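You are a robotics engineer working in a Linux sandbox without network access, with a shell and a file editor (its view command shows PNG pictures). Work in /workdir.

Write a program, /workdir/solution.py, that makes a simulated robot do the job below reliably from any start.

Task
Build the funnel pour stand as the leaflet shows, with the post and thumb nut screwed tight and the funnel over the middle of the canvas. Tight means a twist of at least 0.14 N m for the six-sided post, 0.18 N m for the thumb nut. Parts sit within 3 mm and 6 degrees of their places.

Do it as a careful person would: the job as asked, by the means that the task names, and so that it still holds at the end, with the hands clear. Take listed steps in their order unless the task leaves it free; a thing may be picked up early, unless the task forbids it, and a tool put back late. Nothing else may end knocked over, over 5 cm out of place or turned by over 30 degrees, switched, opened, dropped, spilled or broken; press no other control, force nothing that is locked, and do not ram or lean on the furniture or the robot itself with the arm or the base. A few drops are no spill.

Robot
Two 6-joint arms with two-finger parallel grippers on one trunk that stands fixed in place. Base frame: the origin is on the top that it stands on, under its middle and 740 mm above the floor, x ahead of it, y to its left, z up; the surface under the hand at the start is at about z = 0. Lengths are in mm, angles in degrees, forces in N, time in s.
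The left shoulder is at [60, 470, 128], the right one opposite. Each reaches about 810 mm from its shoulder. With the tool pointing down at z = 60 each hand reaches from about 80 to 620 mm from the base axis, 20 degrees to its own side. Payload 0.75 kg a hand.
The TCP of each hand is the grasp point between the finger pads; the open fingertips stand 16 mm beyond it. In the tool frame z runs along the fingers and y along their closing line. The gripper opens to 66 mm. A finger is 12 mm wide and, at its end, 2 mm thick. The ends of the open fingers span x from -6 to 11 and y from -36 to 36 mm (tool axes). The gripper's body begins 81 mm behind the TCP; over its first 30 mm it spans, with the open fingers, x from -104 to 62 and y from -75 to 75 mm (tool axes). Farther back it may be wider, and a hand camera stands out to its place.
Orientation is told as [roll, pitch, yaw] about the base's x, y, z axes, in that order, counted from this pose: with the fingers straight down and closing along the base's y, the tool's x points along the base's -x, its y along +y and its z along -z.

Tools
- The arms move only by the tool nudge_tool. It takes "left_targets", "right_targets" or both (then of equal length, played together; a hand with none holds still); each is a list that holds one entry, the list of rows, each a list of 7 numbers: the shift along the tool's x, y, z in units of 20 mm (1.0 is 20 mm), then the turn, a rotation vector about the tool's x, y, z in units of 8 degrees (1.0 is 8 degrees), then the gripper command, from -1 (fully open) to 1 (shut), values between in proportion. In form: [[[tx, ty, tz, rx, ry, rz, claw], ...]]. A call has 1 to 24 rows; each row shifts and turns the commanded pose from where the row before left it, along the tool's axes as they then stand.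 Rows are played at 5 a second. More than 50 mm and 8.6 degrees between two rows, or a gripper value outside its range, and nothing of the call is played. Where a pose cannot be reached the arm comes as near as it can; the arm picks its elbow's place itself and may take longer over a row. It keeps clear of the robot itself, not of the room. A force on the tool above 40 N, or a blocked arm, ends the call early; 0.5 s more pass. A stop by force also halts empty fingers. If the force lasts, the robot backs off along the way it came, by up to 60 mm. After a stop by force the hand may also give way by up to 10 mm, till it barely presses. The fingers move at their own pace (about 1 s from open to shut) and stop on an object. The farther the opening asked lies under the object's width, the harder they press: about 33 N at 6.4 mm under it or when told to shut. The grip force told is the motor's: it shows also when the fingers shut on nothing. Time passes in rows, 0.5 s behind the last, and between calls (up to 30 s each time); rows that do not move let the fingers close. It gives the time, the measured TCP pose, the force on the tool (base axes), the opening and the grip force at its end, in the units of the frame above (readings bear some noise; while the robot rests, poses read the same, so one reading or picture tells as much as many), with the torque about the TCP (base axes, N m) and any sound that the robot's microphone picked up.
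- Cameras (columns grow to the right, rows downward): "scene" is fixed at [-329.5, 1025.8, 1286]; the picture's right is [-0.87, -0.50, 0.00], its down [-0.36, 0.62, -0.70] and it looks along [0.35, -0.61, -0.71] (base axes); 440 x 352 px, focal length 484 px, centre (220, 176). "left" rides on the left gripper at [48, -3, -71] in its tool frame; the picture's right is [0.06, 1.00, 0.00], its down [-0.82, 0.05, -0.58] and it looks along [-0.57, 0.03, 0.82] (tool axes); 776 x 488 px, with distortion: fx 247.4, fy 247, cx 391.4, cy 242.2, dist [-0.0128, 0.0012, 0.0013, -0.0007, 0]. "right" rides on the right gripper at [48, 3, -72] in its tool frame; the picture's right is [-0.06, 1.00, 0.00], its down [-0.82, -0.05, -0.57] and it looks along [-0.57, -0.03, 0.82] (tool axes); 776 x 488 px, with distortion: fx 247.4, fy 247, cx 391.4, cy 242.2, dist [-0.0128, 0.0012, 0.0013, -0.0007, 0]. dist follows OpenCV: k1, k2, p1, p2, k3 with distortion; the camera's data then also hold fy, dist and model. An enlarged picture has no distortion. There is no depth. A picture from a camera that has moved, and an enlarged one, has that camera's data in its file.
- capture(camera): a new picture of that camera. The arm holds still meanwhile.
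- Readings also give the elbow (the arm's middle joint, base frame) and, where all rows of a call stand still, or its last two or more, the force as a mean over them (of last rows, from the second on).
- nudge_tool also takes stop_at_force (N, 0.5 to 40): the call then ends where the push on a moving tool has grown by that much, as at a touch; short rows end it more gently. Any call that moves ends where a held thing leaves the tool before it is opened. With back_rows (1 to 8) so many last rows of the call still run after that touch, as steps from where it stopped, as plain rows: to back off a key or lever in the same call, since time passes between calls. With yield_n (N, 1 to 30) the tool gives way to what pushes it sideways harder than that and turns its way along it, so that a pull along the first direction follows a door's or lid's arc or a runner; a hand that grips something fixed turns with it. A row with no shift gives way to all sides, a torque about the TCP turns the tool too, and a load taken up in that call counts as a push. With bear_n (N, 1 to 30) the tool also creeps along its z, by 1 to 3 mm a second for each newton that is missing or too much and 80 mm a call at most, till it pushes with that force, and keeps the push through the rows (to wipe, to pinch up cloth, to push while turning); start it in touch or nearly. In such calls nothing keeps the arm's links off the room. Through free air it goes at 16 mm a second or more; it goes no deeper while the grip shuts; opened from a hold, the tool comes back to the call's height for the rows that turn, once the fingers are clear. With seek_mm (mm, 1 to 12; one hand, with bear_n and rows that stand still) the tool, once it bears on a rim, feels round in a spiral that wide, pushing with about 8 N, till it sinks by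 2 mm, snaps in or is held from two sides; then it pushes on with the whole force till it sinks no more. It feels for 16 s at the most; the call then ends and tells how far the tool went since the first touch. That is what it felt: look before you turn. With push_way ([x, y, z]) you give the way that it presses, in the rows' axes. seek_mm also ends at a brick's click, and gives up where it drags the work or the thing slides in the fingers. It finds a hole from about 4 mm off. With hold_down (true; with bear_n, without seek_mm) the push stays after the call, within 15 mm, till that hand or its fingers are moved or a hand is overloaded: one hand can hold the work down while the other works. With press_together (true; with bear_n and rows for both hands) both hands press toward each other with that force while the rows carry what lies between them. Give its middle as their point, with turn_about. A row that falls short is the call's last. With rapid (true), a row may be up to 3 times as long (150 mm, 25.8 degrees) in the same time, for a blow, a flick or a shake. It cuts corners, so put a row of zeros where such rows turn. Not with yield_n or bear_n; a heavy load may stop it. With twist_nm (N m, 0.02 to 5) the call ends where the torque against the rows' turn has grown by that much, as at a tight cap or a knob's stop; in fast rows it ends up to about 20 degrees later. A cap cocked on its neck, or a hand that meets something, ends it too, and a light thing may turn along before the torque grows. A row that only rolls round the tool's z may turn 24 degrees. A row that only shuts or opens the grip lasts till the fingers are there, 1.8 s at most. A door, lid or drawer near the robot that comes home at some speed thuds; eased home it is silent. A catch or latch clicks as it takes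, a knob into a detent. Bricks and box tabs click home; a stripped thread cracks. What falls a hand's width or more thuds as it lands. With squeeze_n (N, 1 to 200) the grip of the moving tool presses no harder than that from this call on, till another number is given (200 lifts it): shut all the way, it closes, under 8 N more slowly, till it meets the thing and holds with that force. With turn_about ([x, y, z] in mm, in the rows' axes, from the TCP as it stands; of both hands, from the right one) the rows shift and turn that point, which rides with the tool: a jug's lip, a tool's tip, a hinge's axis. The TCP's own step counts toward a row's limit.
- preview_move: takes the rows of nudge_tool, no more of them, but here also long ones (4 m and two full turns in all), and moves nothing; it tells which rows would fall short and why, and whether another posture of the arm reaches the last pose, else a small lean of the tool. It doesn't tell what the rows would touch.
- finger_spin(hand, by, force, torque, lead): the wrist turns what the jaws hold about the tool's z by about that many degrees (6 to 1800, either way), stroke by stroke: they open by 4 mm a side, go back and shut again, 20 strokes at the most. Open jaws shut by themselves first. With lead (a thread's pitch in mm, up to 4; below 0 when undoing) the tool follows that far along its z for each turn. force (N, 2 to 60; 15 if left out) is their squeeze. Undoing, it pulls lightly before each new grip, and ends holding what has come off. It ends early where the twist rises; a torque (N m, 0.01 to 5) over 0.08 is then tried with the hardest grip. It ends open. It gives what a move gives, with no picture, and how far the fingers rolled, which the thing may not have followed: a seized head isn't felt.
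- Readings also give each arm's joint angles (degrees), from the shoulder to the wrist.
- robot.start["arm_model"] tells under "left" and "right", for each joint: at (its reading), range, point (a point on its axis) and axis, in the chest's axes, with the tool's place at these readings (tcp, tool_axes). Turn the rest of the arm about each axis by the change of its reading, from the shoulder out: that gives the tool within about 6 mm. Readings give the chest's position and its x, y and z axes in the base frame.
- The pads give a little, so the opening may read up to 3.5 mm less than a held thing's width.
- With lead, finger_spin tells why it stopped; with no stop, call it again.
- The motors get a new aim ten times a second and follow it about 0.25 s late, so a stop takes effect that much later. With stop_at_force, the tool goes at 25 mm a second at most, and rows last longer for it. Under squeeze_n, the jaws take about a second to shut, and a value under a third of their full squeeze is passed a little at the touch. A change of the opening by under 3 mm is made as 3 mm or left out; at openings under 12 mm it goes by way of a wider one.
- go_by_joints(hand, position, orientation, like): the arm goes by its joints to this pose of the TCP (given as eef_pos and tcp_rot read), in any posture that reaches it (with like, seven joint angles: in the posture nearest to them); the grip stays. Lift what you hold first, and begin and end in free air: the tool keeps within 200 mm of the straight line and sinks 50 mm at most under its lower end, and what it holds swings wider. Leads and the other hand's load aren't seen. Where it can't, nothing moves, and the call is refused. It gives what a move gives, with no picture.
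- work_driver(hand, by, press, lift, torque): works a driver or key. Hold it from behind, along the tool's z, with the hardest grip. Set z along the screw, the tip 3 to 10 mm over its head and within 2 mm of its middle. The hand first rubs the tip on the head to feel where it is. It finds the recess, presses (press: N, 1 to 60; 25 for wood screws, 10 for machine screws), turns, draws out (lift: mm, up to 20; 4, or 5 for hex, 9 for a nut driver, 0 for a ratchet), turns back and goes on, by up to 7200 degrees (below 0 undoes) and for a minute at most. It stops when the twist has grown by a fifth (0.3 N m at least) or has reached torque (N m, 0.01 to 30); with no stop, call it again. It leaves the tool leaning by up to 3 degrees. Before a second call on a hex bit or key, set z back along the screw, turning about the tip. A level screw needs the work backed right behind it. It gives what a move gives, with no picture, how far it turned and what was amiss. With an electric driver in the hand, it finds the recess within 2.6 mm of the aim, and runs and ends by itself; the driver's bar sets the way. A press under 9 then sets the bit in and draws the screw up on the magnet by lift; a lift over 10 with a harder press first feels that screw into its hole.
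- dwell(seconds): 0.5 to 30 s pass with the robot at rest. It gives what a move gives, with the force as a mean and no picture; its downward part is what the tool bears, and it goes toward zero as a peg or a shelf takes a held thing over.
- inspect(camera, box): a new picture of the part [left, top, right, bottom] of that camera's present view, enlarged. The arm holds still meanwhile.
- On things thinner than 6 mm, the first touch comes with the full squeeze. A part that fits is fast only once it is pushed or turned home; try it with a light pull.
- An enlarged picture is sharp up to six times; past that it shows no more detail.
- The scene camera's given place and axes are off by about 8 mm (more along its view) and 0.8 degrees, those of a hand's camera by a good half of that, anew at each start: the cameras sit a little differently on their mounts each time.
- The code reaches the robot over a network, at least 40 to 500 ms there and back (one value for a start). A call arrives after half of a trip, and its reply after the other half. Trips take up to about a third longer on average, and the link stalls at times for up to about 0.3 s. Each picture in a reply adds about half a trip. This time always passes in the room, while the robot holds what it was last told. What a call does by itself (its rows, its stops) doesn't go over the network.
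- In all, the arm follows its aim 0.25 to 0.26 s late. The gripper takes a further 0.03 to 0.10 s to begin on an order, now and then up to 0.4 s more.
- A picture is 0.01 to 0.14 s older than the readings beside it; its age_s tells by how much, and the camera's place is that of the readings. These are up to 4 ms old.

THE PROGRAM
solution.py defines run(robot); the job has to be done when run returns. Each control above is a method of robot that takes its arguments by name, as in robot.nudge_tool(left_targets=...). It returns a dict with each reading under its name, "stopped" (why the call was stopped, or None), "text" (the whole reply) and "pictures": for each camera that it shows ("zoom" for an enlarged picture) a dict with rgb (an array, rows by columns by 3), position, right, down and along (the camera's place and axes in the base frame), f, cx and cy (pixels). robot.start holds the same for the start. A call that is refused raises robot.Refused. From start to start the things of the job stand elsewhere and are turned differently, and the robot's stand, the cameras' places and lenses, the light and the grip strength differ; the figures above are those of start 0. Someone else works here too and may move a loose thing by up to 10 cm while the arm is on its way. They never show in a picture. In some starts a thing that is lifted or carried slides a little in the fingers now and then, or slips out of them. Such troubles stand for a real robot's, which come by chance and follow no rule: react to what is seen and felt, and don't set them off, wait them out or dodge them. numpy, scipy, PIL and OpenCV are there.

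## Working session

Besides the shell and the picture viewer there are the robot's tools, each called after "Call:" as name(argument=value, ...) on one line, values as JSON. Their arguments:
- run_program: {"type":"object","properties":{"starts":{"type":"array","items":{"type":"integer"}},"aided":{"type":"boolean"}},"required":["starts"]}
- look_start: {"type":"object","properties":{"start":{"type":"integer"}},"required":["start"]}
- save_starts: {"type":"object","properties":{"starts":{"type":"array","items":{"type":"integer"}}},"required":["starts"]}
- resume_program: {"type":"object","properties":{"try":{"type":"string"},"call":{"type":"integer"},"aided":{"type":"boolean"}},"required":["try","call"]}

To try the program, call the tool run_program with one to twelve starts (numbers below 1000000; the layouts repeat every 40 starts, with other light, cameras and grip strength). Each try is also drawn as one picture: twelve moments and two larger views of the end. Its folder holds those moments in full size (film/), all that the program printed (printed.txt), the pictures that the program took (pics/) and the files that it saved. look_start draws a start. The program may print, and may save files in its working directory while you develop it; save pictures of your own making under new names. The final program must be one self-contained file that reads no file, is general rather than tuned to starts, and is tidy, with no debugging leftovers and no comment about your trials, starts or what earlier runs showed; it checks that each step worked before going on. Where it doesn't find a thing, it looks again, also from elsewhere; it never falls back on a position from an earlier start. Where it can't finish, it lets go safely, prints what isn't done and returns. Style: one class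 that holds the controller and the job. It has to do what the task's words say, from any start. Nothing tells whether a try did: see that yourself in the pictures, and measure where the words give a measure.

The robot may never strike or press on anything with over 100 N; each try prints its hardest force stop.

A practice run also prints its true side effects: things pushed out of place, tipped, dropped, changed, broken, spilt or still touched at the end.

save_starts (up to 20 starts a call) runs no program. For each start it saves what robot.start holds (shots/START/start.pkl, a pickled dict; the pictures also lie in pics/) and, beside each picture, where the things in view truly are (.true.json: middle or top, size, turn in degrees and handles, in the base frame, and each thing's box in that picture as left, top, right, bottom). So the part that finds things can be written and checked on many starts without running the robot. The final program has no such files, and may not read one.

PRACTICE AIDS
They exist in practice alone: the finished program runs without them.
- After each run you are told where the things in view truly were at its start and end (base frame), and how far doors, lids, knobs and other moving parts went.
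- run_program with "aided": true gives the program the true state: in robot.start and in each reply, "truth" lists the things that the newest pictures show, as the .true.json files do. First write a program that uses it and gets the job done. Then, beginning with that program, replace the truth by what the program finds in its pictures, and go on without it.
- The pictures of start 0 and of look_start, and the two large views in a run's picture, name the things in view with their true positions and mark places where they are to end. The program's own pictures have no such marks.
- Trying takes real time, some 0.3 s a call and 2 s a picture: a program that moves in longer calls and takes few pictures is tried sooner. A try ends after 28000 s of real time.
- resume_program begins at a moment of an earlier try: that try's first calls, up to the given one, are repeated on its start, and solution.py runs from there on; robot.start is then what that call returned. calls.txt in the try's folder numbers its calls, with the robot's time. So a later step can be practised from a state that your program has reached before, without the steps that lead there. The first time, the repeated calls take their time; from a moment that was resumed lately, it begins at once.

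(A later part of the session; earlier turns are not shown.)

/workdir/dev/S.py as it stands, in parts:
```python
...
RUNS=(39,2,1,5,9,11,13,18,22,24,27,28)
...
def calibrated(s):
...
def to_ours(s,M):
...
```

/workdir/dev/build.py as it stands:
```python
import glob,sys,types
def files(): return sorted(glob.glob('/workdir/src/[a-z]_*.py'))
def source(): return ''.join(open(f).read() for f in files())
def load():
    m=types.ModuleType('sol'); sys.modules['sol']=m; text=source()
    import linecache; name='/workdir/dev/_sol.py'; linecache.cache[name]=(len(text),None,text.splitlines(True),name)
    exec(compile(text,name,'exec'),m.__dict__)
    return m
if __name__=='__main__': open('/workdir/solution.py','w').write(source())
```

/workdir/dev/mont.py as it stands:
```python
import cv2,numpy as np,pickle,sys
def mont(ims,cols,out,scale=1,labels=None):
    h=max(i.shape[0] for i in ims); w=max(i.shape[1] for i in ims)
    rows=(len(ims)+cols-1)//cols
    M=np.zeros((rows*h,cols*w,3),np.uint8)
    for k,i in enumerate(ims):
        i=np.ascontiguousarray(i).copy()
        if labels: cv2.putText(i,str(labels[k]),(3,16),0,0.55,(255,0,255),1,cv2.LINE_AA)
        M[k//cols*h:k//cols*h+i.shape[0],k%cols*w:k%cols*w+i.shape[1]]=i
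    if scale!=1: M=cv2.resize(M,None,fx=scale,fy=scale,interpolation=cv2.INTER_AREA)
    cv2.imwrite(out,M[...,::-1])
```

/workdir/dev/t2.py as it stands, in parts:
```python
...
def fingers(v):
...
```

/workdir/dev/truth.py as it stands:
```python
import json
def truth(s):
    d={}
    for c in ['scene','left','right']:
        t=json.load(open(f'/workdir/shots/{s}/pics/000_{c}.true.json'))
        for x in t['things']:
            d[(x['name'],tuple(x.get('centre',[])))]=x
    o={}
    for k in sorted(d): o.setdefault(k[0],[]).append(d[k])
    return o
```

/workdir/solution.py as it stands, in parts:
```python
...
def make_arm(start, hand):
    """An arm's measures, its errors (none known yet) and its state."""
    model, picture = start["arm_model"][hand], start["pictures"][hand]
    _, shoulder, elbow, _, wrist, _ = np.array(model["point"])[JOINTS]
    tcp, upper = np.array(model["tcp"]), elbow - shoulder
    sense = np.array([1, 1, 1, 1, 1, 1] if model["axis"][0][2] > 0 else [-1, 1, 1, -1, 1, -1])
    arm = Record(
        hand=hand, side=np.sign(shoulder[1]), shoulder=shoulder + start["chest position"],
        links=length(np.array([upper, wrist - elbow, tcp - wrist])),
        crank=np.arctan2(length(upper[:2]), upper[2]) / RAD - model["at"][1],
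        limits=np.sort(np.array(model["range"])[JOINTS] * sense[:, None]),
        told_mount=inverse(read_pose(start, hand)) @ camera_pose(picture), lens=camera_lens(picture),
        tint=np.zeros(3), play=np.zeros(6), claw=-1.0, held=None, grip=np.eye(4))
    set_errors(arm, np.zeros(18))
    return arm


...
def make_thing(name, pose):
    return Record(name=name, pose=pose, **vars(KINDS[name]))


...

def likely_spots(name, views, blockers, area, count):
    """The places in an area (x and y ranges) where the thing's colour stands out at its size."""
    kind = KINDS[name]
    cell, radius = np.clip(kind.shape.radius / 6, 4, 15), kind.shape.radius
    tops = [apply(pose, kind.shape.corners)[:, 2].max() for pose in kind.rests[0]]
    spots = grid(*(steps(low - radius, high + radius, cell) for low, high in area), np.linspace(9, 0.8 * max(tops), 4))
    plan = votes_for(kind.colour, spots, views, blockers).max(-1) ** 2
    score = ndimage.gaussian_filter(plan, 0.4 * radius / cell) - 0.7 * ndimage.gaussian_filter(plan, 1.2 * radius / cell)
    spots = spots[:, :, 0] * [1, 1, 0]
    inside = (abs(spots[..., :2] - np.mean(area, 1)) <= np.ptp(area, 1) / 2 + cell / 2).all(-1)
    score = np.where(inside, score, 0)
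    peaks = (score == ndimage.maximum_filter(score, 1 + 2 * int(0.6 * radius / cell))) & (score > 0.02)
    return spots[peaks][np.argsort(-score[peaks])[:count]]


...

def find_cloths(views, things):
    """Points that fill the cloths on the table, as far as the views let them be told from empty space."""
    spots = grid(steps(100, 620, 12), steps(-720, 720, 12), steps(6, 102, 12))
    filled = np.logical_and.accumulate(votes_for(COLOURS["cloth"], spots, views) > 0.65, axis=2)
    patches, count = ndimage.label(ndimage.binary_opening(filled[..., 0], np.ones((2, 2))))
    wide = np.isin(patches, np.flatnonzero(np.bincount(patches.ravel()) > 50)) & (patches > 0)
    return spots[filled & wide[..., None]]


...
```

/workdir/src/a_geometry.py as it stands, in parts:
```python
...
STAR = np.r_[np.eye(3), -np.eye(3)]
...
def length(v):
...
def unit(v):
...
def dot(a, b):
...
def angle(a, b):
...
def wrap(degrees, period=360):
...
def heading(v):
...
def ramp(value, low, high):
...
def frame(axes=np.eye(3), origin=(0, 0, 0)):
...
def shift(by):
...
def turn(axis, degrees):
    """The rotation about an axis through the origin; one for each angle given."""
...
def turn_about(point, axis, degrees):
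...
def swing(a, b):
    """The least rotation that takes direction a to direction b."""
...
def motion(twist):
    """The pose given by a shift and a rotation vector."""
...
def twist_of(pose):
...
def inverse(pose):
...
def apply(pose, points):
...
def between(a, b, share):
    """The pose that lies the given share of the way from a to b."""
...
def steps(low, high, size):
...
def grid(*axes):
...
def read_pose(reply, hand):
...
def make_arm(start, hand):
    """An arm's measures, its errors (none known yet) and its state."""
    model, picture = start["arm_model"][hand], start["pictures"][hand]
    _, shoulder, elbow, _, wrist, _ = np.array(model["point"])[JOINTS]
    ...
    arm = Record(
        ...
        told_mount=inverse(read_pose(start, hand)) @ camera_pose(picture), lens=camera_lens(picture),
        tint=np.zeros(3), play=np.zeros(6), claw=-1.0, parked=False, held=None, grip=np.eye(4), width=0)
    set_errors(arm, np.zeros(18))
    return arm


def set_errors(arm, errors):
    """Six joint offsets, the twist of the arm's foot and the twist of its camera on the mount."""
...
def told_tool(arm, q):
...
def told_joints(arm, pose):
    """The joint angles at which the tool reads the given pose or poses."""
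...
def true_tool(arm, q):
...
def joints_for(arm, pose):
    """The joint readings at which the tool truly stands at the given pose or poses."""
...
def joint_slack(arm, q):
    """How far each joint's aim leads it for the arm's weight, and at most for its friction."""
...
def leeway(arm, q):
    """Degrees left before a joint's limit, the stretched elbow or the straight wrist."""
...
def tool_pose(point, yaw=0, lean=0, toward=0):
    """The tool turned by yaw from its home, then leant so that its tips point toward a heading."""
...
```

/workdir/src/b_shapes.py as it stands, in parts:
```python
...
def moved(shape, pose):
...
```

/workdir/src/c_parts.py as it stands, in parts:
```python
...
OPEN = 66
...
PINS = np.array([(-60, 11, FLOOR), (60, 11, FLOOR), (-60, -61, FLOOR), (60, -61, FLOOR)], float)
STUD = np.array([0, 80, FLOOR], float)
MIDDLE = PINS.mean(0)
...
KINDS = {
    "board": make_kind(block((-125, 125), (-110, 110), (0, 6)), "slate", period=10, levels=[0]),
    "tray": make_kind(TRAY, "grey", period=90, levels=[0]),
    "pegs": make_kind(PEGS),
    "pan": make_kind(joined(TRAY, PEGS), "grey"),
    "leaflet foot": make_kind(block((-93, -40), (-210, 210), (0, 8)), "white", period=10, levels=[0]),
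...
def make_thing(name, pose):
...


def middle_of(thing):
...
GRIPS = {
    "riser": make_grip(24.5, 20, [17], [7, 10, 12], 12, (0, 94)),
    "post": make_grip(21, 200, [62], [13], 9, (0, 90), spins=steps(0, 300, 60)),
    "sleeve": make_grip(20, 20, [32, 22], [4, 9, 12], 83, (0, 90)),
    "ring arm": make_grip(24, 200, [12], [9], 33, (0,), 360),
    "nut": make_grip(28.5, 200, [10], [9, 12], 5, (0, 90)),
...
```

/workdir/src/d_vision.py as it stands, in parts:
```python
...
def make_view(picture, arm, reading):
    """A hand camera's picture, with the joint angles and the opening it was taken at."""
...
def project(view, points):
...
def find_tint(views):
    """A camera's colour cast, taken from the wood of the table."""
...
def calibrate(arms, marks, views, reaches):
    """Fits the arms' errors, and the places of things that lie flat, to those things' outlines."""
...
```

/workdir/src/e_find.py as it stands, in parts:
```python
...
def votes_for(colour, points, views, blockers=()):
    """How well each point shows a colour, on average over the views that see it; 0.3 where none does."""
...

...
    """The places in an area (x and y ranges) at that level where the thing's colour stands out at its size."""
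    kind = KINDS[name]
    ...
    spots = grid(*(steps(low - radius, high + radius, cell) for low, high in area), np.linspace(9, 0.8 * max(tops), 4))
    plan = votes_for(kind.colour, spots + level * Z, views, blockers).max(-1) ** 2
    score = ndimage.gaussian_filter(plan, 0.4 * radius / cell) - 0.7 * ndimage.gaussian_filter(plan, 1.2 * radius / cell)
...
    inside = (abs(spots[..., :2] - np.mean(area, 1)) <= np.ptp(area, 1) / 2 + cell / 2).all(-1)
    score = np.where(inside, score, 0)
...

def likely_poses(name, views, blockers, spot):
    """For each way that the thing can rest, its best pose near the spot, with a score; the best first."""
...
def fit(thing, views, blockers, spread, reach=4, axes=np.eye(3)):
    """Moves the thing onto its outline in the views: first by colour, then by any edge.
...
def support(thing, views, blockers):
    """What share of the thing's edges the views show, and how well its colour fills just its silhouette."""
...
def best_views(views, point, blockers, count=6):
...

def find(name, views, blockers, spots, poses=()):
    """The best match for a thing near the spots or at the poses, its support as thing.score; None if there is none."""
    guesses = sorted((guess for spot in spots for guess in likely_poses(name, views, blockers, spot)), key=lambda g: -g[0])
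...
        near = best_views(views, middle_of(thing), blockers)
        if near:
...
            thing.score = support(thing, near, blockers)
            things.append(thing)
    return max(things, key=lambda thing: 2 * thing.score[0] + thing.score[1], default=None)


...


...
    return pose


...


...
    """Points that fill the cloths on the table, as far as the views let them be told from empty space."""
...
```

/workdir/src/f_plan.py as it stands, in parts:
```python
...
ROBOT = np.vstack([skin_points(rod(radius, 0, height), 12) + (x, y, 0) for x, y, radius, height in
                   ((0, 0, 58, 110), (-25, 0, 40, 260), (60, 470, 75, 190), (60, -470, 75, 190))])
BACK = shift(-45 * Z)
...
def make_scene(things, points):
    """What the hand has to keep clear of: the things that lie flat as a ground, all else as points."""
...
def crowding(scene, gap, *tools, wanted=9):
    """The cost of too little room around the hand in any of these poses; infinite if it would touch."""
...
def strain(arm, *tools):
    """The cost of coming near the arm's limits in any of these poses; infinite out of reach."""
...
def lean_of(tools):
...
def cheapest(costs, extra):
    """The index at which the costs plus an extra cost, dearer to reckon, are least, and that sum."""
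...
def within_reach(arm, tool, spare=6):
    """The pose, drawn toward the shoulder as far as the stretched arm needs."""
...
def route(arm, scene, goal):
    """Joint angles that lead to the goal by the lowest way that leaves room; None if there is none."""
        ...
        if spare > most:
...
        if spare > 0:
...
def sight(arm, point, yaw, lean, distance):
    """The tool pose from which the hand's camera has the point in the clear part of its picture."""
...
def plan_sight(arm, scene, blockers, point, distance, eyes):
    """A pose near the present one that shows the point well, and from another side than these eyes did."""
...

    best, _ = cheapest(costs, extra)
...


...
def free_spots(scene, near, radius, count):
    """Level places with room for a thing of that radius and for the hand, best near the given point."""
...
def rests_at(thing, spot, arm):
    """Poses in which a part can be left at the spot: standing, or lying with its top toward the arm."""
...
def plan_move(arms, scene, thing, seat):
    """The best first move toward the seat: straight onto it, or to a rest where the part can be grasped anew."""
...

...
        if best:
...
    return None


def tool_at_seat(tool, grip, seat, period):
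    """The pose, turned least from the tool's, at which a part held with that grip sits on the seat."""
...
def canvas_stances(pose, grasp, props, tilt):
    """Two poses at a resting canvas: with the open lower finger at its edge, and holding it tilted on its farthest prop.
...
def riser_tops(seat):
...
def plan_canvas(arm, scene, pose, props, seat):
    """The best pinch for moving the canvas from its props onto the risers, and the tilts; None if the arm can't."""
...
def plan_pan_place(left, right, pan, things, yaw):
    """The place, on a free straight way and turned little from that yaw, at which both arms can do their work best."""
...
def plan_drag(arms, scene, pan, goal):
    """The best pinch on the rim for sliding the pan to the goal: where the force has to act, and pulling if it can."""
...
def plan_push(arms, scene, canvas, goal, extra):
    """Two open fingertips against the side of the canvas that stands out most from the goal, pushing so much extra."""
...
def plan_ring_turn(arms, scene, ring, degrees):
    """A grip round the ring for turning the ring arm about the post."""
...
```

```bash
cd /workdir && cat > src/m_control.py <<'EOF'


# ---------------------------------------------------------------- the controller and the job

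PARTS = ["canvas", "funnel", "ring arm", "divider", "nut", "sleeve"] + 4 * ["riser"]
SEATS = {"canvas": shift(MIDDLE + 30 * Z), "post": shift(STUD), "sleeve": shift(STUD + 68 * Z),
         "ring arm": shift(STUD + 118 * Z) @ turn(Z, -90), "nut": shift(STUD + 138 * Z),
         "funnel": shift(MIDDLE + 76 * Z), "divider": shift(MIDDLE + 129 * Z)}
THREADS = {"post": Record(travel=5.3, pitch=1.25, flats=60, stroke=240, twist=0.35),
           "nut": Record(travel=8, pitch=1.25, flats=45, stroke=225, twist=0.3)}
SURVEY = [(0, 0, 0, 0, 420), (-110, -20, 10, -20, 340), (-80, 0, 110, -10, 330), (30, 20, 70, 0, 340),
          (110, 10, -10, 20, 360), (0, -20, -100, 15, 350), (70, -170, -60, 15, 340), (-40, -230, -120, 20, 350),
          (-20, -240, -10, 5, 340)]
FLAT = (30, 30, 0.01, 0.01, 0.01, 8)


class Setback(Exception):
    """A step went wrong. It may be tried again from a fresh look."""


def check(good, trouble):
    if not good:
        raise Setback(trouble)
    return good


class FunnelStand:
    def __init__(self, robot):
        self.robot = robot
        self.left, self.right = self.arms = [make_arm(robot.start, hand) for hand in ("left", "right")]
        self.fixtures, self.parts, self.pan = [], [], None
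        self.cloths = np.zeros((0, 3))
        self.note(robot.start)

    # ------------------------------------------------------------ what is where

    def things(self, *but):
        """Everything known on the table, but for these and for what the hands hold."""
        but = [*but, *(arm.held for arm in self.arms)]
        return [thing for thing in [*self.fixtures, self.pan, *self.parts] if thing and all(thing is not b for b in but)]

    def blockers(self, *but):
        held = [arm.held for arm in self.arms if arm.held and all(arm.held is not b for b in but)]
        return [thing for thing in self.things(*but) if thing.name != "board"] + held

    def scene(self, *but):
        return make_scene(self.things(*but), np.vstack([self.cloths, ROBOT]))

    def named(self, name):
        return next(thing for thing in self.fixtures + self.parts if thing.name == name)

    def arm_for(self, point):
        return min(self.arms, key=lambda arm: length(arm.shoulder - point))

    def move_pan(self, pose):
        """Takes the pan, and what is built on it, to have that pose."""
        for part in self.parts:
            if part.built:
                part.pose = pose @ inverse(self.pan.pose) @ part.pose
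        self.pan.pose = pose

    # ------------------------------------------------------------ moving

    def note(self, reply):
        self.reading = reply
        for arm in self.arms:
            arm.q = told_joints(arm, read_pose(reply, arm.hand))
            arm.gap = reply[arm.hand + "_finger_gap"]
            arm.tool = true_tool(arm, arm.q)
            if arm.held:
                arm.held.pose = arm.tool @ arm.grip

    def send(self, arm, moves, **options):
        """Plays the rows; tells why the robot stopped short, if it did."""
        rows = [[*(move[:3] / 20).tolist(), *(move[3:] / 8).tolist(), float(arm.claw)] for move in moves]
        self.note(self.robot.nudge_tool(**{arm.hand + "_targets": [rows]}, **options))
        stopped = self.reading["stopped"]
        if stopped:
            arm.play = -joint_slack(arm, arm.q)[0]
        if arm.held and ("left the tool" in str(stopped) or arm.gap < arm.width - 8):
            name, arm.held = arm.held.name, None
            raise Setback(f"the {name} slipped from the fingers")
        return stopped

    def follow(self, arm, path, touching=False):
        """Leads the joints through a list of angles, ahead of them by their sag and by the play of their friction."""
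        path = np.vstack([arm.q, path])
        sag, most = joint_slack(arm, path)
        plays = [arm.play]
        for step, limit in zip(np.diff(path, axis=0), most[1:]):
            play, way = np.clip(plays[-1], -limit, limit), np.sign(step)
            plays.append(play + (way * limit - play) * ramp(abs(step), 0, 0.08))
        poses = told_tool(arm, path + plays + sag)
        moves = []
        for move in inverse(poses[:-1]) @ poses[1:]:
            count = 1 + int(max(length(move[:3, 3]) / 48, length(twist_of(move)[3:]) / 8.3))
            parts = np.array([motion(twist_of(move) * k / count) for k in range(count + 1)])
            moves += [twist_of(part) for part in inverse(parts[:-1]) @ parts[1:]]
        for first in range(0, len(moves), 24):
            stopped = self.send(arm, moves[first:first + 24])
            if stopped:
                check(touching, f"the {arm.hand} arm was stopped: {stopped}")
                return
        arm.play = path[-1] + plays[-1] - arm.q
        if not touching:
            sliding = way * (arm.q - path[max(0, len(path) - 4)]) > 0.1
            arm.play = np.where(sliding, way * limit, np.clip(arm.play, -limit, limit))

    def glide(self, arm, goal, stride=12, touching=False):
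        """Moves the tool in a straight line, by about that many mm a row."""
        move = twist_of(inverse(arm.tool) @ goal)
        count = 2 + int(max(length(move[:3]) / stride, length(move[3:]) / min(stride, 6)))
        path = joints_for(arm, np.array([between(arm.tool, goal, (k + 1) / count) for k in range(count)]))
        check(abs(np.diff([arm.q, *path], axis=0)).max() < 40 and leeway(arm, path[-1]) > -4, "a pose is out of reach")
        self.follow(arm, path, touching)

    def settle(self, arm, goal, within=0.8):
        for _ in range(4):
            if length(twist_of(inverse(arm.tool) @ goal) * [1, 1, 0.5, 0.8, 0.8, 0.5]) < within:
                break
            self.glide(arm, goal)

    def sweep(self, arm, corners):
        """Moves the joints together, from one set of angles to the next."""
        path, pace = [arm.q], (18, 5) if arm.held else (30, 6.5)
        for corner in corners:
            poses = told_tool(arm, np.linspace(path[-1], corner, 21))
            moves = np.array([twist_of(move) for move in inverse(poses[:-1]) @ poses[1:]])
            count = 1 + int(20 * (length(moves.reshape(-1, 2, 3)) / pace).max())
            path += [*np.linspace(path[-1], corner, count + 1)[1:], corner]
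        self.follow(arm, path[1:])

    def travel(self, arm, goal):
        """Goes to a pose in free air by a way that is clear, the other arm having made room."""
        for other in self.arms:
            if other is not arm:
                self.park(other)
        arm.parked = False
        self.sweep(arm, check(route(arm, self.scene(), goal), "there is no free way"))

    def park(self, arm):
        if not arm.parked:
            self.sweep(arm, check(route(arm, self.scene(), tool_pose((200, arm.side * 350, 260))), "there is no free way"))
            arm.parked = True

    def set_gap(self, arm, gap, squeeze=200):
        if arm.claw != 1 - gap / 33:
            arm.claw = 1 - gap / 33
            self.send(arm, np.zeros((2, 6)), squeeze_n=squeeze)

    def back_off(self, arm, by=45):
        """Draws the hand back along its fingers, as far as the arm reaches."""
        self.glide(arm, within_reach(arm, arm.tool @ shift(-by * Z), 0), 8)

    def release(self, arm, gap):
        arm.held = None
        self.glide(arm, arm.tool)
        self.set_gap(arm, gap)
        self.back_off(arm)

    def roll(self, arm, degrees, **options):
        """Turns the wrist alone; tells why it stopped short, if it did."""
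        count = int(np.clip(abs(degrees) / 5, 1, 24))
        return self.send(arm, count * [np.r_[0, 0, 0, 0, 0, degrees / count]], **options)

    # ------------------------------------------------------------ looking

    def look(self, arm, thing=None):
        """The hand's picture and, if a thing is given, an enlarged one of it."""
        self.note(self.robot.dwell(seconds=0.5))
        views = [make_view(self.robot.capture(camera=arm.hand)["pictures"][arm.hand], arm, self.reading)]
        if thing:
            pixels = project(views[0], apply(thing.pose, thing.shape.corners)[:, None] + 14 * STAR).reshape(-1, 2)
            box = np.clip([pixels.min(0), pixels.max(0)], 0, views[0].size).round().astype(int)
            if 8 < np.ptp(box, axis=0).min() and np.ptp(box, axis=0).max() < 420:
                reply = self.robot.inspect(camera=arm.hand, box=box.ravel().tolist())
                views.append(make_view(reply["pictures"]["zoom"], arm, self.reading))
        return views

    def look_round(self, point, distance, count, thing=None):
        """Pictures of a place from several sides."""
        arm, views = self.arm_for(point), []
        for _ in range(count):
            eyes = [view.eye for view in views[::-1]]
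            self.travel(arm, plan_sight(arm, self.scene(), self.blockers(thing), point, distance, eyes))
            self.set_gap(arm, OPEN)
            views += self.look(arm, thing)
        return views

    def scan(self, arm):
        """Looks over the arm's side of the table, and learns the arm's errors from the board that lies there."""
        board, views = make_thing("board", shift((330, arm.side * 265, 0))), []
        set_errors(arm, np.zeros(18))
        arm.parked = False
        for x, y, yaw, lean, distance in SURVEY:
            tool = sight(arm, board.pose[:3, 3] + (x, arm.side * y, 0), arm.side * yaw, lean, distance)
            self.sweep(arm, [joints_for(arm, within_reach(arm, tool))])
            views += self.look(arm)
            arm.tint = find_tint(views)
            if len(views) == 1:
                board.pose = find_flat("board", views, [], [(180, 500), sorted(arm.side * np.array([100, 450]))])
            calibrate([arm], [board], views, (40, 30, 20, 10, 6) if len(views) < 5 else (15, 6))
            self.note(self.reading)
        self.sweep(arm, [joints_for(arm, tool_pose((200, arm.side * 350, 260)))])
        return board, views

    def survey(self):
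        """Finds out how the arms truly stand, and where everything is."""
        self.fixtures, self.parts, self.pan = [], [], None
        self.park(self.left)
        (funnel_board, views), (riser_board, more) = self.scan(self.right), self.scan(self.left)
        views, boards = views + more, [funnel_board, riser_board]
        centre = (funnel_board.pose + riser_board.pose)[:2, 3] / 2
        tray = make_thing("tray", find_flat("tray", views, [], centre[:, None] + [(-150, 120), (-70, 70)]))
        calibrate(self.arms, [*boards, tray], views, (25, 15, 10, 6, 4, 3, 2, 1.5, 1.5))
        self.note(self.reading)
        check(min(support(mark, views, [])[0] for mark in (*boards, tray)) > 0.45, "the boards and the pan aren't found")
        near = best_views(views, middle_of(tray), [])
        self.pan = make_thing("pan", max(tray.pose @ turn(Z, steps(0, 270, 90)),
                                         key=lambda pose: support(make_thing("pegs", pose), near, [])[0]))
        self.pan_yaw = heading(self.pan.pose[:3, 0])
        leaflet = make_thing("leaflet", find_flat("leaflet foot", views, [], centre[:, None] + [(180, 330), (-90, 90)]))
        fit(leaflet, views, [], FLAT, 25)
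        self.fixtures = [*boards, leaflet, make_thing("block", riser_board.pose @ shift((-40, 0, 6))),
                         make_thing("holder", funnel_board.pose @ shift((75, 60, 6))),
                         make_thing("peg", funnel_board.pose @ shift((90, -22, 6))),
                         make_thing("peg", funnel_board.pose @ shift((90, -80, 6)))]
        self.parts = [make_thing("post", self.fixtures[-1].pose)]
        self.cloths = find_cloths(views)
        for name in PARTS:
            board = riser_board if name in ("riser", "canvas") else funnel_board
            own = [view for view in views if view.arm is self.arm_for(middle_of(board))]
            self.parts.append(make_thing(name, board.pose @ shift(-300 * Z)))
            if not self.detect(self.parts[-1], own, middle_of(board), 220, 0.3):
                self.search(self.parts[-1])

    def detect(self, part, views, point, radius, least=0.42, poses=()):
        """Looks for the part in these views, within that radius of the point; tells whether it is found."""
        blockers, area = self.blockers(part), point[:2, None] + [-radius, radius]
        masks = blockers + [make_thing("cover", self.pan.pose)] * (part.name in ("riser", "canvas", "post"))
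        levels = [0] + [48] * any(other.name == "canvas" and other.built for other in self.parts)
        spots = [spot for level in levels for spot in likely_spots(part.name, views, masks, area, level, 1 + (radius > 50) * 2)]
        found = find(part.name, views, blockers, spots, poses)
        if found and found.score[0] > least:
            part.pose = tidied(found)
            return True
        return False

    def search(self, part):
        """Looks for a part that isn't where it was: first near there, then all over the table."""
        part.built = False
        last = np.clip(middle_of(part), (180, -420, 15), (430, 420, 15))
        for point in [last, *sorted(grid((200, 400), (-380, -130, 130, 380), [15]).reshape(-1, 3), key=lambda p: length(p - last))]:
            if self.detect(part, self.look_round(point, 280, 3), point, 190):
                return
        raise Setback(f"the {part.name} isn't to be found")

    def study(self, part):
        """Measures a part's pose from two sides, and follows up any neighbour that has moved."""
        for _ in range(3):
            views = self.look_round(middle_of(part), 130 + 1.3 * part.shape.radius, 2, part)
            if self.detect(part, views, middle_of(part), 25, poses=[part.pose]):
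                break
            if not self.detect(part, views, middle_of(part), 130):
                self.search(part)
        else:
            raise Setback(f"the {part.name} can't be made out")
        for other in self.parts:
            if other is not part and not other.built and gone(other, views, self.blockers(other)):
                if not self.detect(other, views, middle_of(other), 130):
                    self.search(other)

    def track_pan(self, views):
        """Fits the pan to these views; tells whether they bear it out."""
        pan, blockers = make_thing("pan", self.pan.pose), self.blockers(self.pan)
        for reach in (1, 7, 25):
            fit(pan, views, blockers, FLAT, reach)
            if support(pan, views, blockers)[0] > 0.45:
                self.move_pan(pan.pose)
                return True
        return False

    def study_pan(self):
        for count in (1, 2, 3):
            views = self.look_round(middle_of(self.pan), 250 + 30 * count, count, self.pan)
            if self.track_pan(views):
                return
            pose = find_flat("tray", views, self.blockers(self.pan), self.pan.pose[:2, 3:] + [-120, 120])
            self.move_pan(pose @ turn(Z, 90 * round(heading((inverse(pose) @ self.pan.pose)[:3, 0]) / 90)))
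            if self.track_pan(views):
                return
        raise Setback("the pan isn't to be found")

    def confirm(self, arm, part):
        """A last look, from just before the grasp, that the part is still there."""
        views, seen = self.look(arm, part)[-1:], make_thing(part.name, part.pose)
        fit(seen, views, self.blockers(part), (2, 2, 0.2, 0.3, 0.3, 2), 1)
        check(support(seen, views, self.blockers(part))[0] > 0.35, f"the {part.name} has moved")
        part.pose = seen.pose

    def measure_grip(self, arm, views):
        """Finds how the part sits in the fingers."""
        part, blockers = arm.held, self.blockers(arm.held)
        best, most = None, 0.35
        for slide, tilt in sorted(grid((0, 6, -6), (0, 12, -12, 25, -25)).reshape(-1, 2), key=lambda pair: length(pair * [2, 1])):
            guess = make_thing(part.name, arm.tool @ shift(slide * Z) @ turn(Y, tilt) @ arm.grip)
            fit(guess, views, blockers, (3, 0.5 + part.shape.radius / 30, 3, 1.5, 8, 1.5), 4, arm.tool[:3, :3])
            score = support(guess, views, blockers)[0]
            if score > most:
                best, most = guess, score + 0.03
            if most > 0.63:
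                break
        part.pose = check(best, f"the {part.name} can't be made out in the fingers").pose
        arm.grip = inverse(arm.tool) @ part.pose

    # ------------------------------------------------------------ handling

    def take_hold(self, arm, part, width, squeeze=200):
        self.set_gap(arm, 0, squeeze)
        check(abs(arm.gap - width) < 6, f"the fingers missed the {part.name}")
        arm.held, arm.grip, arm.width, part.built = part, inverse(arm.tool) @ part.pose, arm.gap, False

    def pick(self, arm, part, grasp):
        grip = GRIPS[part.name]
        self.travel(arm, part.pose @ grasp @ BACK)
        self.set_gap(arm, OPEN)
        self.confirm(arm, part)
        self.set_gap(arm, grip.wide)
        self.settle(arm, part.pose @ grasp @ shift(-25 * Z), 1.2)
        self.glide(arm, part.pose @ grasp, 6)
        self.settle(arm, part.pose @ grasp, 1.5)
        self.take_hold(arm, part, grip.width, grip.squeeze)
        self.glide(arm, shift(25 * Z) @ arm.tool, 6)

    def seat_of(self, part):
        """Where the part belongs, given how the things under it stand."""
        if part.name == "funnel":
            return frame(self.pan.pose[:3, :3], apply(self.named("ring arm").pose, (105, 0, -42)))
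        if part.name == "divider":
            return frame(self.pan.pose[:3, :3], apply(self.named("funnel").pose, 53 * Z))
        return self.pan.pose @ part.seat @ shift((THREADS[part.name].travel if part.name in THREADS else 0) * Z)

    def lower(self, arm, goal, mouth):
        """Lowers what the hand holds through the mouth of its seat and home; tells whether it went."""
        def height():
            return arm.tool[2, 3] - goal[2, 3]

        self.settle(arm, shift((mouth + 11) * Z) @ goal, 1)
        for level in (mouth + 7, mouth + 3.5):
            self.glide(arm, shift(level * Z) @ goal, 3)
        for level in [*np.arange(mouth - 5, 2, -12), -3]:
            self.glide(arm, shift(level * Z) @ goal, 3, touching=True)
            if height() > max(level, 0) + 3:
                self.glide(arm, shift((level - 3) * Z) @ goal, 3, touching=True)
            if height() > max(level, 0) + 3:
                return False
        return True

    def insert(self, arm, part, place):
        """Brings the held part over its seat, takes aim there and lowers it, a little aside if it doesn't go."""
        grip = GRIPS[part.name]
        for aside in 1.3 * np.array([0 * X, 0 * X, X, -X, Y, -Y]):
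            hover = shift((grip.mouth + 18) * Z) @ tool_at_seat(place, arm.grip, self.seat_of(part), grip.period)
            if length(hover[:2, 3] - arm.tool[:2, 3]) > 12:
                self.travel(arm, hover)
            self.settle(arm, hover, 3)
            views = self.look(arm, part)
            check(self.track_pan(views[:1]), "the pan has moved")
            self.measure_grip(arm, views[-1:])
            goal = shift(aside) @ tool_at_seat(place, arm.grip, self.seat_of(part), grip.period)
            check(strain(arm, goal) + crowding(self.scene(), grip.wide, goal) < np.inf, f"the {part.name} is held askew")
            if self.lower(arm, goal, grip.mouth):
                return
            self.glide(arm, shift((goal[2, 3] + grip.mouth + 12 - arm.tool[2, 3]) * Z) @ arm.tool, 5)
        raise Setback(f"the {part.name} won't go on")

    def set_down(self, arm, rest, place):
        """Leaves the held part at a resting pose on the table."""
        part, grip = arm.held, GRIPS[arm.held.name]
        self.travel(arm, shift(20 * Z) @ tool_at_seat(place, arm.grip, rest, grip.period))
        self.measure_grip(arm, self.look(arm, part)[-1:])
        self.glide(arm, shift(-2 * Z) @ tool_at_seat(place, arm.grip, rest, grip.period), 3, touching=True)
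        self.release(arm, grip.wide)

    def shove(self, plan, pinch):
        """Pushes something with the fingers, or pinches it and draws it along, leading the arm by as much as it lags."""
        arm, goal = check(plan, "there is no room for the hand").arm, plan.move @ plan.tool
        self.travel(arm, plan.tool @ BACK)
        self.set_gap(arm, plan.gap)
        self.settle(arm, plan.tool @ shift(-20 * Z), 1.2)
        self.glide(arm, plan.tool, 6)
        self.settle(arm, plan.tool, 1.5)
        if pinch:
            self.set_gap(arm, 0, pinch)
        aim, way = goal, length(plan.move[:3, :3] @ plan.tool[:3, 3] + plan.move[:3, 3] - plan.tool[:3, 3])
        for _ in range(4):
            self.glide(arm, aim, 2 + way / 12, touching=True)
            miss = (goal[:3, 3] - arm.tool[:3, 3]) * [1, 1, 0]
            aim = shift(0.8 * miss) @ aim
            if length(miss) < 0.6 + way / 25 or length(aim[:3, 3] - goal[:3, 3]) > 35:
                break
        self.release(arm, plan.gap)

    def recover(self):
        """Frees the hands after a setback: sets down what they hold, and draws them back."""
        for arm in self.arms:
            if arm.held:
                self.glide(arm, shift(15 * Z) @ arm.tool, 5)
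                rest, place = check(plan_put_aside(arm, self.scene()), "there is no room to put the part down")
                self.set_down(arm, rest, place)
            elif not arm.parked:
                self.release(arm, min(arm.gap + 14, OPEN))

    # ------------------------------------------------------------ the steps of the job

    def place_pan(self):
        """Slides the pan to where both arms can work on it."""
        for _ in range(8):
            goal = plan_pan_place(self.left, self.right, self.pan, self.things(self.pan), self.pan_yaw)
            way = length(twist_of(inverse(self.pan.pose) @ goal) * [1, 1, 0, 0, 0, 2])
            if way < 8:
                return
            self.shove(plan_drag(self.arms, self.scene(self.pan), self.pan, between(self.pan.pose, goal, min(1, 80 / way))), 200)
            self.move_pan(between(self.pan.pose, goal, min(1, 80 / way)))
            self.study_pan()

    def on_seat(self, part):
        """Whether the part sits where it belongs; a threaded one anywhere along its thread."""
        miss = inverse(self.seat_of(part)) @ part.pose
        depth = THREADS[part.name].travel if part.name in THREADS else 0
        turned = abs(wrap(heading(miss[:3, 0]), 90)) if part.name == "divider" else 0
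        return (length(miss[:2, 3]) < 3 and -2.5 - depth < miss[2, 3] < 2.5 and angle(miss[:3, 2], Z) < 6 and turned < 4)

    def install(self, part):
        """Moves a part onto its seat, by way of a new grasp if need be."""
        for _ in range(6):
            self.study(part)
            part.built = self.on_seat(part)
            if part.built:
                return
            seat = self.seat_of(part)
            plan = check(plan_move(self.arms, self.scene(part), part, seat), f"the {part.name} can't be grasped")
            self.pick(plan.arm, part, plan.grasp)
            if plan.seat is not seat:
                self.set_down(plan.arm, plan.seat, plan.place)
                continue
            self.insert(plan.arm, part, plan.place)
            if part.name in THREADS and lean_of(plan.arm.tool) < 4:
                self.roll(plan.arm, -150 - plan.arm.q[5])
                self.roll(plan.arm, 300, twist_nm=THREADS[part.name].twist)
            self.release(plan.arm, GRIPS[part.name].wide)
        raise Setback(f"the {part.name} doesn't stay on its seat")

    def install_riser(self, pin):
        """Puts on the pin the riser that is easiest to get at."""
        def room(riser):
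            return self.scene(riser).tree.query(middle_of(riser) + 15 * Z)[0]

        seat = shift(PINS[pin])
        risers = [part for part in self.parts if part.name == "riser"]
        riser = next((r for r in risers if np.array_equal(r.seat, seat)), None) or max(
            (r for r in risers if r.seat is None), key=room)
        riser.seat = seat
        self.install(riser)

    def move_canvas(self, canvas):
        """Pinches the canvas at an edge, and lays it on the risers, its far edge first."""
        block = self.named("block")
        props = apply(block.pose, block.shape.corners)
        plan = check(plan_canvas(self.left, self.scene(canvas), canvas.pose, props, self.seat_of(canvas)),
                     "the canvas can't be grasped")
        arm, (_, tilt) = plan.arm, plan.pick
        self.travel(arm, shift(-4 * Z) @ canvas_stances(canvas.pose, plan.grasp, props, tilt)[0] @ BACK)
        self.set_gap(arm, OPEN)
        self.confirm(arm, canvas)
        under, holding = canvas_stances(canvas.pose, plan.grasp, props, tilt)
        self.settle(arm, shift(-4 * Z) @ under @ shift(-35 * Z), 1.5)
        self.glide(arm, shift(-4 * Z) @ under, 6)
        self.glide(arm, between(under, holding, 0.5), 4, touching=True)
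        self.take_hold(arm, canvas, 17)
        arm.grip = inverse(plan.grasp)
        self.glide(arm, shift(25 * Z) @ holding, 5)
        arm.width = arm.gap

        spin, tilt = inverse(self.seat_of(canvas)) @ plan.place[0], plan.place[1]

        def stances():
            seat = self.seat_of(canvas)
            return canvas_stances(seat @ spin, inverse(arm.grip), riser_tops(seat), tilt)

        self.travel(arm, shift(22 * Z) @ stances()[1])
        views = self.look(arm)
        self.measure_grip(arm, views)
        under, holding = stances()
        self.settle(arm, shift(10 * Z) @ holding, 1.2)
        self.glide(arm, holding, 3, touching=True)
        arm.held = None
        self.set_gap(arm, OPEN)
        self.glide(arm, under, 3)
        self.glide(arm, shift(-5 * Z) @ under, 3)
        self.back_off(arm)
        canvas.pose = self.seat_of(canvas)

    def install_canvas(self):
        """Lays the canvas on the risers, and nudges it till it is centred and square."""
        canvas, extra = self.named("canvas"), 0
        for _ in range(10):
            self.study(canvas)
            seat = self.seat_of(canvas)
            seat = seat @ turn(Z, 180 * round(heading((inverse(seat) @ canvas.pose)[:3, 0]) / 180))
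            miss = twist_of(inverse(seat) @ canvas.pose)
            canvas.built = length(miss[:2]) < 30 and abs(miss[2]) < 4
            if not canvas.built:
                self.move_canvas(canvas)
            elif length(miss[:2]) < 1.5 and abs(miss[5]) < 2:
                return
            else:
                plan = plan_push(self.arms, self.scene(canvas), canvas, seat, extra)
                self.shove(plan, 0)
                canvas.pose = shift(unit(plan.move[:3, 3]) * dot(seat[:3, 3] - canvas.pose[:3, 3], unit(plan.move[:3, 3]))) @ canvas.pose
        raise Setback("the canvas won't come to its place")

    def tighten(self, part):
        """Screws a part down stroke by stroke, till the twist stops the wrist twice over."""
        thread, grip = THREADS[part.name], GRIPS[part.name]
        home = self.pan.pose @ part.seat
        above = np.clip(part.pose[2, 3] - home[2, 3], 0, thread.travel)
        tools = frame(turn(Z, heading(part.pose[:3, 0]) + np.arange(0, 360, thread.flats))[:, :3, :3], home[:3, 3]) @ grip.plain
        arm = min(self.arms, key=lambda arm: length(arm.shoulder - home[:3, 3]) - 25 * (arm is self.right))
        tool = tools[abs(joints_for(arm, tools)[:, 5] + 125).argmin()]
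        self.travel(arm, within_reach(arm, shift((above + 25) * Z) @ tool, 0))
        self.set_gap(arm, grip.wide)
        for _ in range(int(2 * 360 * thread.travel / thread.pitch / thread.stroke)):
            self.settle(arm, shift(above * Z) @ tool)
            self.set_gap(arm, 0)
            check(abs(arm.gap - grip.width) < 6, f"the fingers missed the {part.name}")
            start = arm.q[5]
            if self.roll(arm, thread.stroke, twist_nm=thread.twist):
                self.glide(arm, arm.tool)
                if self.roll(arm, 40, twist_nm=thread.twist):
                    part.pose = frame(turn(Z, heading(arm.tool[:3, 0]))[:3, :3], home[:3, 3])
                    self.release(arm, grip.wide)
                    return
            self.set_gap(arm, grip.wide)
            above = max(above - (arm.q[5] - start) / 360 * thread.pitch, 0)
            self.roll(arm, -thread.flats * round((arm.q[5] + 125) / thread.flats))
            tool = frame(turn(Z, heading(arm.tool[:3, 0]) + 180)[:3, :3], home[:3, 3]) @ grip.plain
        raise Setback(f"the {part.name} doesn't come tight")

    def screw_on(self, part):
        self.install(part)
        self.tighten(part)
        self.study_pan()
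        self.study(part)
        check(abs((inverse(self.pan.pose @ part.seat) @ part.pose)[2, 3]) < 2, f"the {part.name} isn't down")

    def ring_offset(self):
        """By how much the ring arm is turned, anticlockwise, from over the canvas's middle."""
        ring = self.named("ring arm")
        self.study(ring)
        return -heading(apply(inverse(self.pan.pose @ ring.seat), MIDDLE * 0 + apply(ring.pose, 105 * X))) * -1

    def screw_on_nut(self):
        """Tightens the nut, which drags the ring arm clockwise; turning that on clockwise keeps the nut tight."""
        nut, ring = self.named("nut"), self.named("ring arm")
        self.screw_on(nut)
        for _ in range(6):
            offset = self.ring_offset()
            if abs(offset) < 0.7:
                return
            by = -offset + 8 * (offset < 0)
            self.shove(plan_ring_turn(self.arms, self.scene(ring), ring, by), 15)
            ring.pose = ring.pose @ turn(Z, by)
            self.tighten(nut)
        raise Setback("the ring arm won't come over the canvas's middle")

    def persist(self, step):
        for _ in range(6):
            try:
                return step() or True
            except Setback as trouble:
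                print("Setback:", trouble)
                try:
                    self.recover()
                except Setback as more:
                    print("Setback:", more)
        return False

    def build(self):
        def part(name):
            self.named(name).seat = SEATS[name] @ turn(Z, 8 * (name == "ring arm"))
            return self.named(name)

        todo = [("finding the parts", self.survey), ("placing the pan", self.place_pan),
                *((f"riser {pin + 1}", lambda pin=pin: self.install_riser(pin)) for pin in range(4)),
                ("the canvas", lambda: part("canvas") and self.install_canvas()),
                ("the post", lambda: self.screw_on(part("post"))),
                ("the sleeve", lambda: self.install(part("sleeve"))),
                ("the ring arm", lambda: self.install(part("ring arm"))),
                ("the thumb nut", lambda: part("nut") and self.screw_on_nut()),
                ("the funnel", lambda: self.install(part("funnel"))),
                ("the divider", lambda: self.install(part("divider")))]
        while todo and self.persist(todo[0][1]):
            todo.pop(0)
        for arm in self.arms:
            self.persist(lambda: self.park(arm))
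        print("Not done: " + ", ".join(what for what, _ in todo) if todo else "The stand is built.")


def run(robot):
    FunnelStand(robot).build()
EOF
python3 - <<'EOF'
p='/workdir/src/m_control.py'; s=open(p).read()
s=s.replace("return -heading(apply(inverse(self.pan.pose @ ring.seat), MIDDLE * 0 + apply(ring.pose, 105 * X))) * -1",
"return heading(apply(inverse(self.pan.pose @ SEATS[\"ring arm\"]) @ ring.pose, 105 * X))")
open(p,'w').write(s)
p='/workdir/src/a_geometry.py'; s=open(p).read()
s=s.replace("claw=-1.0, held=None, grip=np.eye(4))","claw=-1.0, parked=False, held=None, grip=np.eye(4), width=0)")
open(p,'w').write(s)
p='/workdir/src/c_parts.py'; s=open(p).read()
s=s.replace("return Record(name=name, pose=pose, **vars(KINDS[name]))","return Record(name=name, pose=pose, seat=None, built=False, **vars(KINDS[name]))")
open(p,'w').write(s)
p='/workdir/src/e_find.py'; s=open(p).read()
s=s.replace('def likely_spots(name, views, blockers, area, count):\n    """The places in an area (x and y ranges) where','def likely_spots(name, views, blockers, area, level, count):\n    """The places in an area (x and y ranges) at that level where')
s=s.replace("votes_for(kind.colour, spots, views, blockers).max(-1) ** 2","votes_for(kind.colour, spots + level * Z, views, blockers).max(-1) ** 2")
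s=s.replace("spots = spots[:, :, 0] * [1, 1, 0]\n","spots = spots[:, :, 0] * [1, 1, 0] + level * Z\n")
a=s.index('def find(name'); b=s.index('def find_cloths')
s=s[:a]+'''def find(name, views, blockers, spots, poses=()):
    """The best match for a thing near the spots or at the poses, its support as thing.score; None if there is none."""
    guesses = sorted((guess for spot in spots for guess in likely_poses(name, views, blockers, spot)), key=lambda g: -g[0])
    guesses = [pose for score, pose in guesses[:8] if score > max(0.15, 0.7 * guesses[0][0])]
    things, reach = [], max(5, KINDS[name].shape.radius / 10)
    for pose, reach in [(pose, 1) for pose in poses] + [(pose, reach) for pose in [*poses, *guesses]]:
        thing = make_thing(name, pose)
        near = best_views(views, middle_of(thing), blockers)
        if near:
            fit(thing, near, blockers, (8, 8, 4, 8, 8, 15), reach)
            thing.score = support(thing, near, blockers)
            things.append(thing)
    return max(things, key=lambda thing: 2 * thing.score[0] + thing.score[1], default=None)


def find_flat(name, views, blockers, area):
    """The rough pose of a large thing that lies flat in the area; the area's middle if nothing stands out."""
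    spots = likely_spots(name, views, blockers, area, 0, 2)
    guesses = [guess for spot in spots for guess in likely_poses(name, views, blockers, spot)]
    return max(guesses, key=lambda guess: guess[0])[1] if guesses else shift([*np.mean(area, 1), 0])


def tidied(thing):
    """The thing's pose with a slight tilt taken out and, if it is round, with its x axis toward its tilt."""
    axis = thing.pose[:3, 2]
    pose = thing.pose
    if thing.name in ("riser", "sleeve", "nut", "funnel"):
        pose = shift(pose[:3, 3]) @ turn(Z, heading(axis)) @ turn(Y, angle(axis, Z))
    if angle(axis, Z) < 3:
        pose = shift(middle_of(thing)) @ swing(axis, Z) @ shift(-middle_of(thing)) @ pose
    return pose


def gone(thing, views, blockers):
    """Whether the views show that the thing isn't where it was."""
    core = apply(thing.pose, thing.skin[::1 + len(thing.skin) // 60])
    return thing.name != "post" and votes_for(thing.colour, core, views, blockers).mean() < 0.2


'''+s[b:].replace('def find_cloths(views, things):','def find_cloths(views):')
open(p,'w').write(s)
p='/workdir/src/f_plan.py'; s=open(p).read()
s=s.replace("            best, most = corners[1:], spare","            best, most = list(corners[1:]), spare")
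s=s.replace('''    best, _ = cheapest(costs, extra)
    return best and tools[best]
''','''    best, _ = cheapest(costs, extra)
    return tools[best] if best else within_reach(arm, sight(arm, point, 0, 0, 400))
''')
s=s.replace('def tool_at_seat(','''def plan_put_aside(arm, scene):
    """A resting pose near by for the part that the arm holds, and the tool's pose there; None if there is none."""
    part, wide = arm.held, GRIPS[arm.held.name].wide
    for spot in free_spots(scene, middle_of(part), part.shape.radius, 8):
        rests = np.array([rest for yaw in steps(0, 330, 30) for rest in turn_about(spot, Z, yaw) @ rests_at(part, spot, arm)])
        rests = (rests[:, None] @ turn(Z, steps(0, 330, 30))).reshape(-1, 4, 4)
        places = rests @ inverse(arm.grip)
        best, _ = cheapest(strain(arm, places, places @ BACK) + (lean_of(places) / 20) ** 2,
                           lambda k: crowding(scene, wide, places[k], places[k] @ BACK))
        if best:
            return rests[best], places[best]
    return None


def tool_at_seat(''')
open(p,'w').write(s)
EOF
sed -i 's/find_cloths(V,\[\])/find_cloths(V)/' dev/u8.py
cd dev && cat > u11.py <<'EOF'
from S import *
for s in [int(x) for x in sys.argv[1:]] or RUNS:
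    arms,V=survey('025_start%d'%s); _,_,M=calibrated(s); t0=time.time(); out=[]; B=[]; VV=[]
    for h,m in zip(('right','left'),M):
        a=arms[h]; vs=[v for v in V if v.arm is a][:0:-1]; board=make_thing('board',np.eye(4))
        for n in range(1,10):
            views=vs[:n]; a.tint=find_tint(views)
            if n==1: board.pose=find_flat('board',views,[],[(180,500),sorted(a.side*np.array([100,450]))]); out.append('first %s'%(board.pose-m)[:2,3].round())
            calibrate([a],[board],views,(40,30,20,10,6) if n<5 else (15,6))
        B.append(board); VV+=vs
    centre=(B[0].pose+B[1].pose)[:2,3]/2
    tray=make_thing('tray',find_flat('tray',VV,[],centre[:,None]+[(-150,120),(-70,70)])); out.append('tray %s'%(tray.pose-M[2])[:2,3].round())
    calibrate(list(arms.values()),[*B,tray],VV,(25,15,10,6,4,3,2,1.5,1.5))
    out.append('final %s'%np.array([(x.pose-m)[:2,3] for x,m in zip((*B,tray),M)]).ravel().round(1)); out.append('sup %s'%np.round([support(m,VV,[])[0] for m in (*B,tray)],2))
    lf=make_thing('leaflet',find_flat('leaflet foot',VV,[],centre[:,None]+[(180,330),(-90,90)])); T=apply(to_ours(s,M),truth(s)['funnel stand leaflet'][0]['centre'])
    out.append('leaf %s'%(lf.pose[:2,3]-T[:2]).round()); fit(lf,VV,[],FLAT,25); out.append('%s %.2f'%((lf.pose[:2,3]-T[:2]).round(),support(lf,VV,[])[0]))
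    print(s,'%.0fs'%(time.time()-t0),' '.join(out),flush=True)
EOF
export OMP_NUM_THREADS=1; (python3 u11.py 39 2 1 5 9 11 > /tmp/a.txt 2>&1 &  python3 u11.py 13 18 22 24 27 28 > /tmp/b.txt 2>&1; wait); cat /tmp/a.txt /tmp/b.txt
```

```text
39 2s first [-17.  14.] first [-13.  34.] tray [0. 8.] final [ 0.  -0.2  0.1 -0.2  0.1 -0.3] sup [0.78 0.8  0.6 ] leaf [59.  7.] [54. -2.] 0.23
2 2s first [2. 9.] first [  6. -12.] tray [9. 9.] final [ 0.1 -0.2  0.2 -0.   0.2 -0.2] sup [0.75 0.79 0.55] leaf [ 9. -4.] [ 1. -1.] 0.36
1 2s first [ 11. -14.] first [17.  1.] tray [-3.  8.] final [-0.1 -0.3  0.1 -0.2  0.1 -0.4] sup [0.76 0.8  0.58] leaf [-4. 10.] [1. 0.] 0.43
5 2s first [ 2. 16.] first [-8. 13.] tray [ 4. 11.] final [ 0.3 -0.1  0.2  0.1  0.3  0. ] sup [0.74 0.77 0.54] leaf [5. 5.] [ 1. -1.] 0.37
9 2s first [-18.  18.] first [-14. -36.] tray [6. 8.] final [ 0.2 -0.2  0.3 -0.1  0.2 -0.3] sup [0.77 0.8  0.6 ] leaf [57. -1.] [50. -2.] 0.25
11 2s first [ 6. 26.] first [13. -4.] tray [1. 8.] final [ 0.3 -0.2  0.4  0.   0.3 -0. ] sup [0.75 0.77 0.57] leaf [50.  2.] [49. -0.] 0.22
13 2s first [  6. -15.] first [  5. -25.] tray [-0.  6.] final [ 0.2 -0.   0.1  0.1  0.1  0. ] sup [0.8  0.83 0.64] leaf [126.   3.] [116.   3.] 0.20
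18 2s first [-20. -10.] first [-24. -37.] tray [1. 2.] final [0.2 0.  0.2 0.1 0.3 0.1] sup [0.79 0.83 0.61] leaf [55.  6.] [57.  2.] 0.26
22 2s first [15. 17.] first [ 1. 32.] tray [-2. 12.] final [ 0.   0.1 -0.1 -0.  -0.   0. ] sup [0.78 0.75 0.53] leaf [ 2. -3.] [-1. -0.] 0.39
24 2s first [-30.  -6.] first [-10. -30.] tray [2. 4.] final [-0.1 -1.2  0.5  0.8  0.4  0.9] sup [0.76 0.81 0.51] leaf [62. -0.] [53.  0.] 0.19
27 2s first [ 3. -4.] first [17. -3.] tray [-6.  6.] final [0.2 0.1 0.1 0.2 0.2 0.1] sup [0.75 0.8  0.58] leaf [114.   8.] [110.   5.] 0.13
28 2s first [-6.  3.] first [ -4. -29.] tray [4. 5.] final [ 0.2  0.2 -0.1  0.2  0.1  0.2] sup [0.74 0.74 0.54] leaf [ 8. -5.] [ 1. -0.] 0.40
```

```bash
cd /workdir/dev && export OMP_NUM_THREADS=1 && cat > u12.py <<'EOF'
from S import *
D=[]
for s in range(40):
    T=truth(s); c=(np.array(T['funnel board'][0]['centre'])+T['riser board'][0]['centre'])/2; l=T['funnel stand leaflet'][0]
    D.append([*(l['centre']-c)[:2],wrap(l['yaw'],90)])
D=np.array(D); print(D.min(0),D.max(0))
for s in RUNS:
    arms,V,M=calibrated(s); t0=time.time(); T=apply(to_ours(s,M),truth(s)['funnel stand leaflet'][0]['centre'])
    c=(M[0]+M[1])[:3,3]/2; G=[]
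    for dx in (230,270,310):
        t=make_thing('leaflet',shift(c+[dx,0,0])); fit(t,V,[],FLAT,25); G.append((sum(support(t,V,[])),t.pose[:2,3]-T[:2]))
    print(s,'%.1fs'%(time.time()-t0),*['%.2f %s'%(a,b.round()) for a,b in G])
EOF
python3 u12.py
```

```text
[256.  -63.5  -3. ] [283.5  44.    4. ]
39 1.2s 0.37 [-50.   1.] 0.95 [-0. -1.] 0.42 [27. -1.]
2 1.2s 0.33 [-49.  -2.] 0.87 [ 1. -1.] 0.46 [13. -0.]
1 1.2s 0.15 [-63. -33.] 0.55 [  1. -43.] 0.56 [  1. -36.]
5 1.1s 0.34 [-62.  -0.] 0.90 [ 1. -1.] 0.89 [ 1. -1.]
9 1.2s 0.22 [-18.  60.] 0.51 [ 2. 61.] 0.15 [52. 58.]
11 1.1s 0.86 [ 1. -0.] 0.86 [ 1. -0.] 0.34 [49. -0.]
13 1.2s 0.16 [-31.  62.] 0.59 [-1. 57.] 0.14 [48. 61.]
18 1.2s 0.34 [-56.  -1.] 0.94 [-0.  0.] 0.94 [-0.  0.]
22 1.2s 0.28 [-57.   2.] 0.90 [-1. -0.] 0.90 [-1. -0.]
24 1.2s 0.29 [-49.  -1.] 0.92 [-0.  0.] 0.49 [8. 1.]
27 1.2s 0.17 [-25. -21.] 0.65 [  1. -21.] 0.14 [ 54. -38.]
28 1.2s 0.29 [-52.  -1.] 0.92 [ 1. -1.] 0.92 [ 1. -1.]
```

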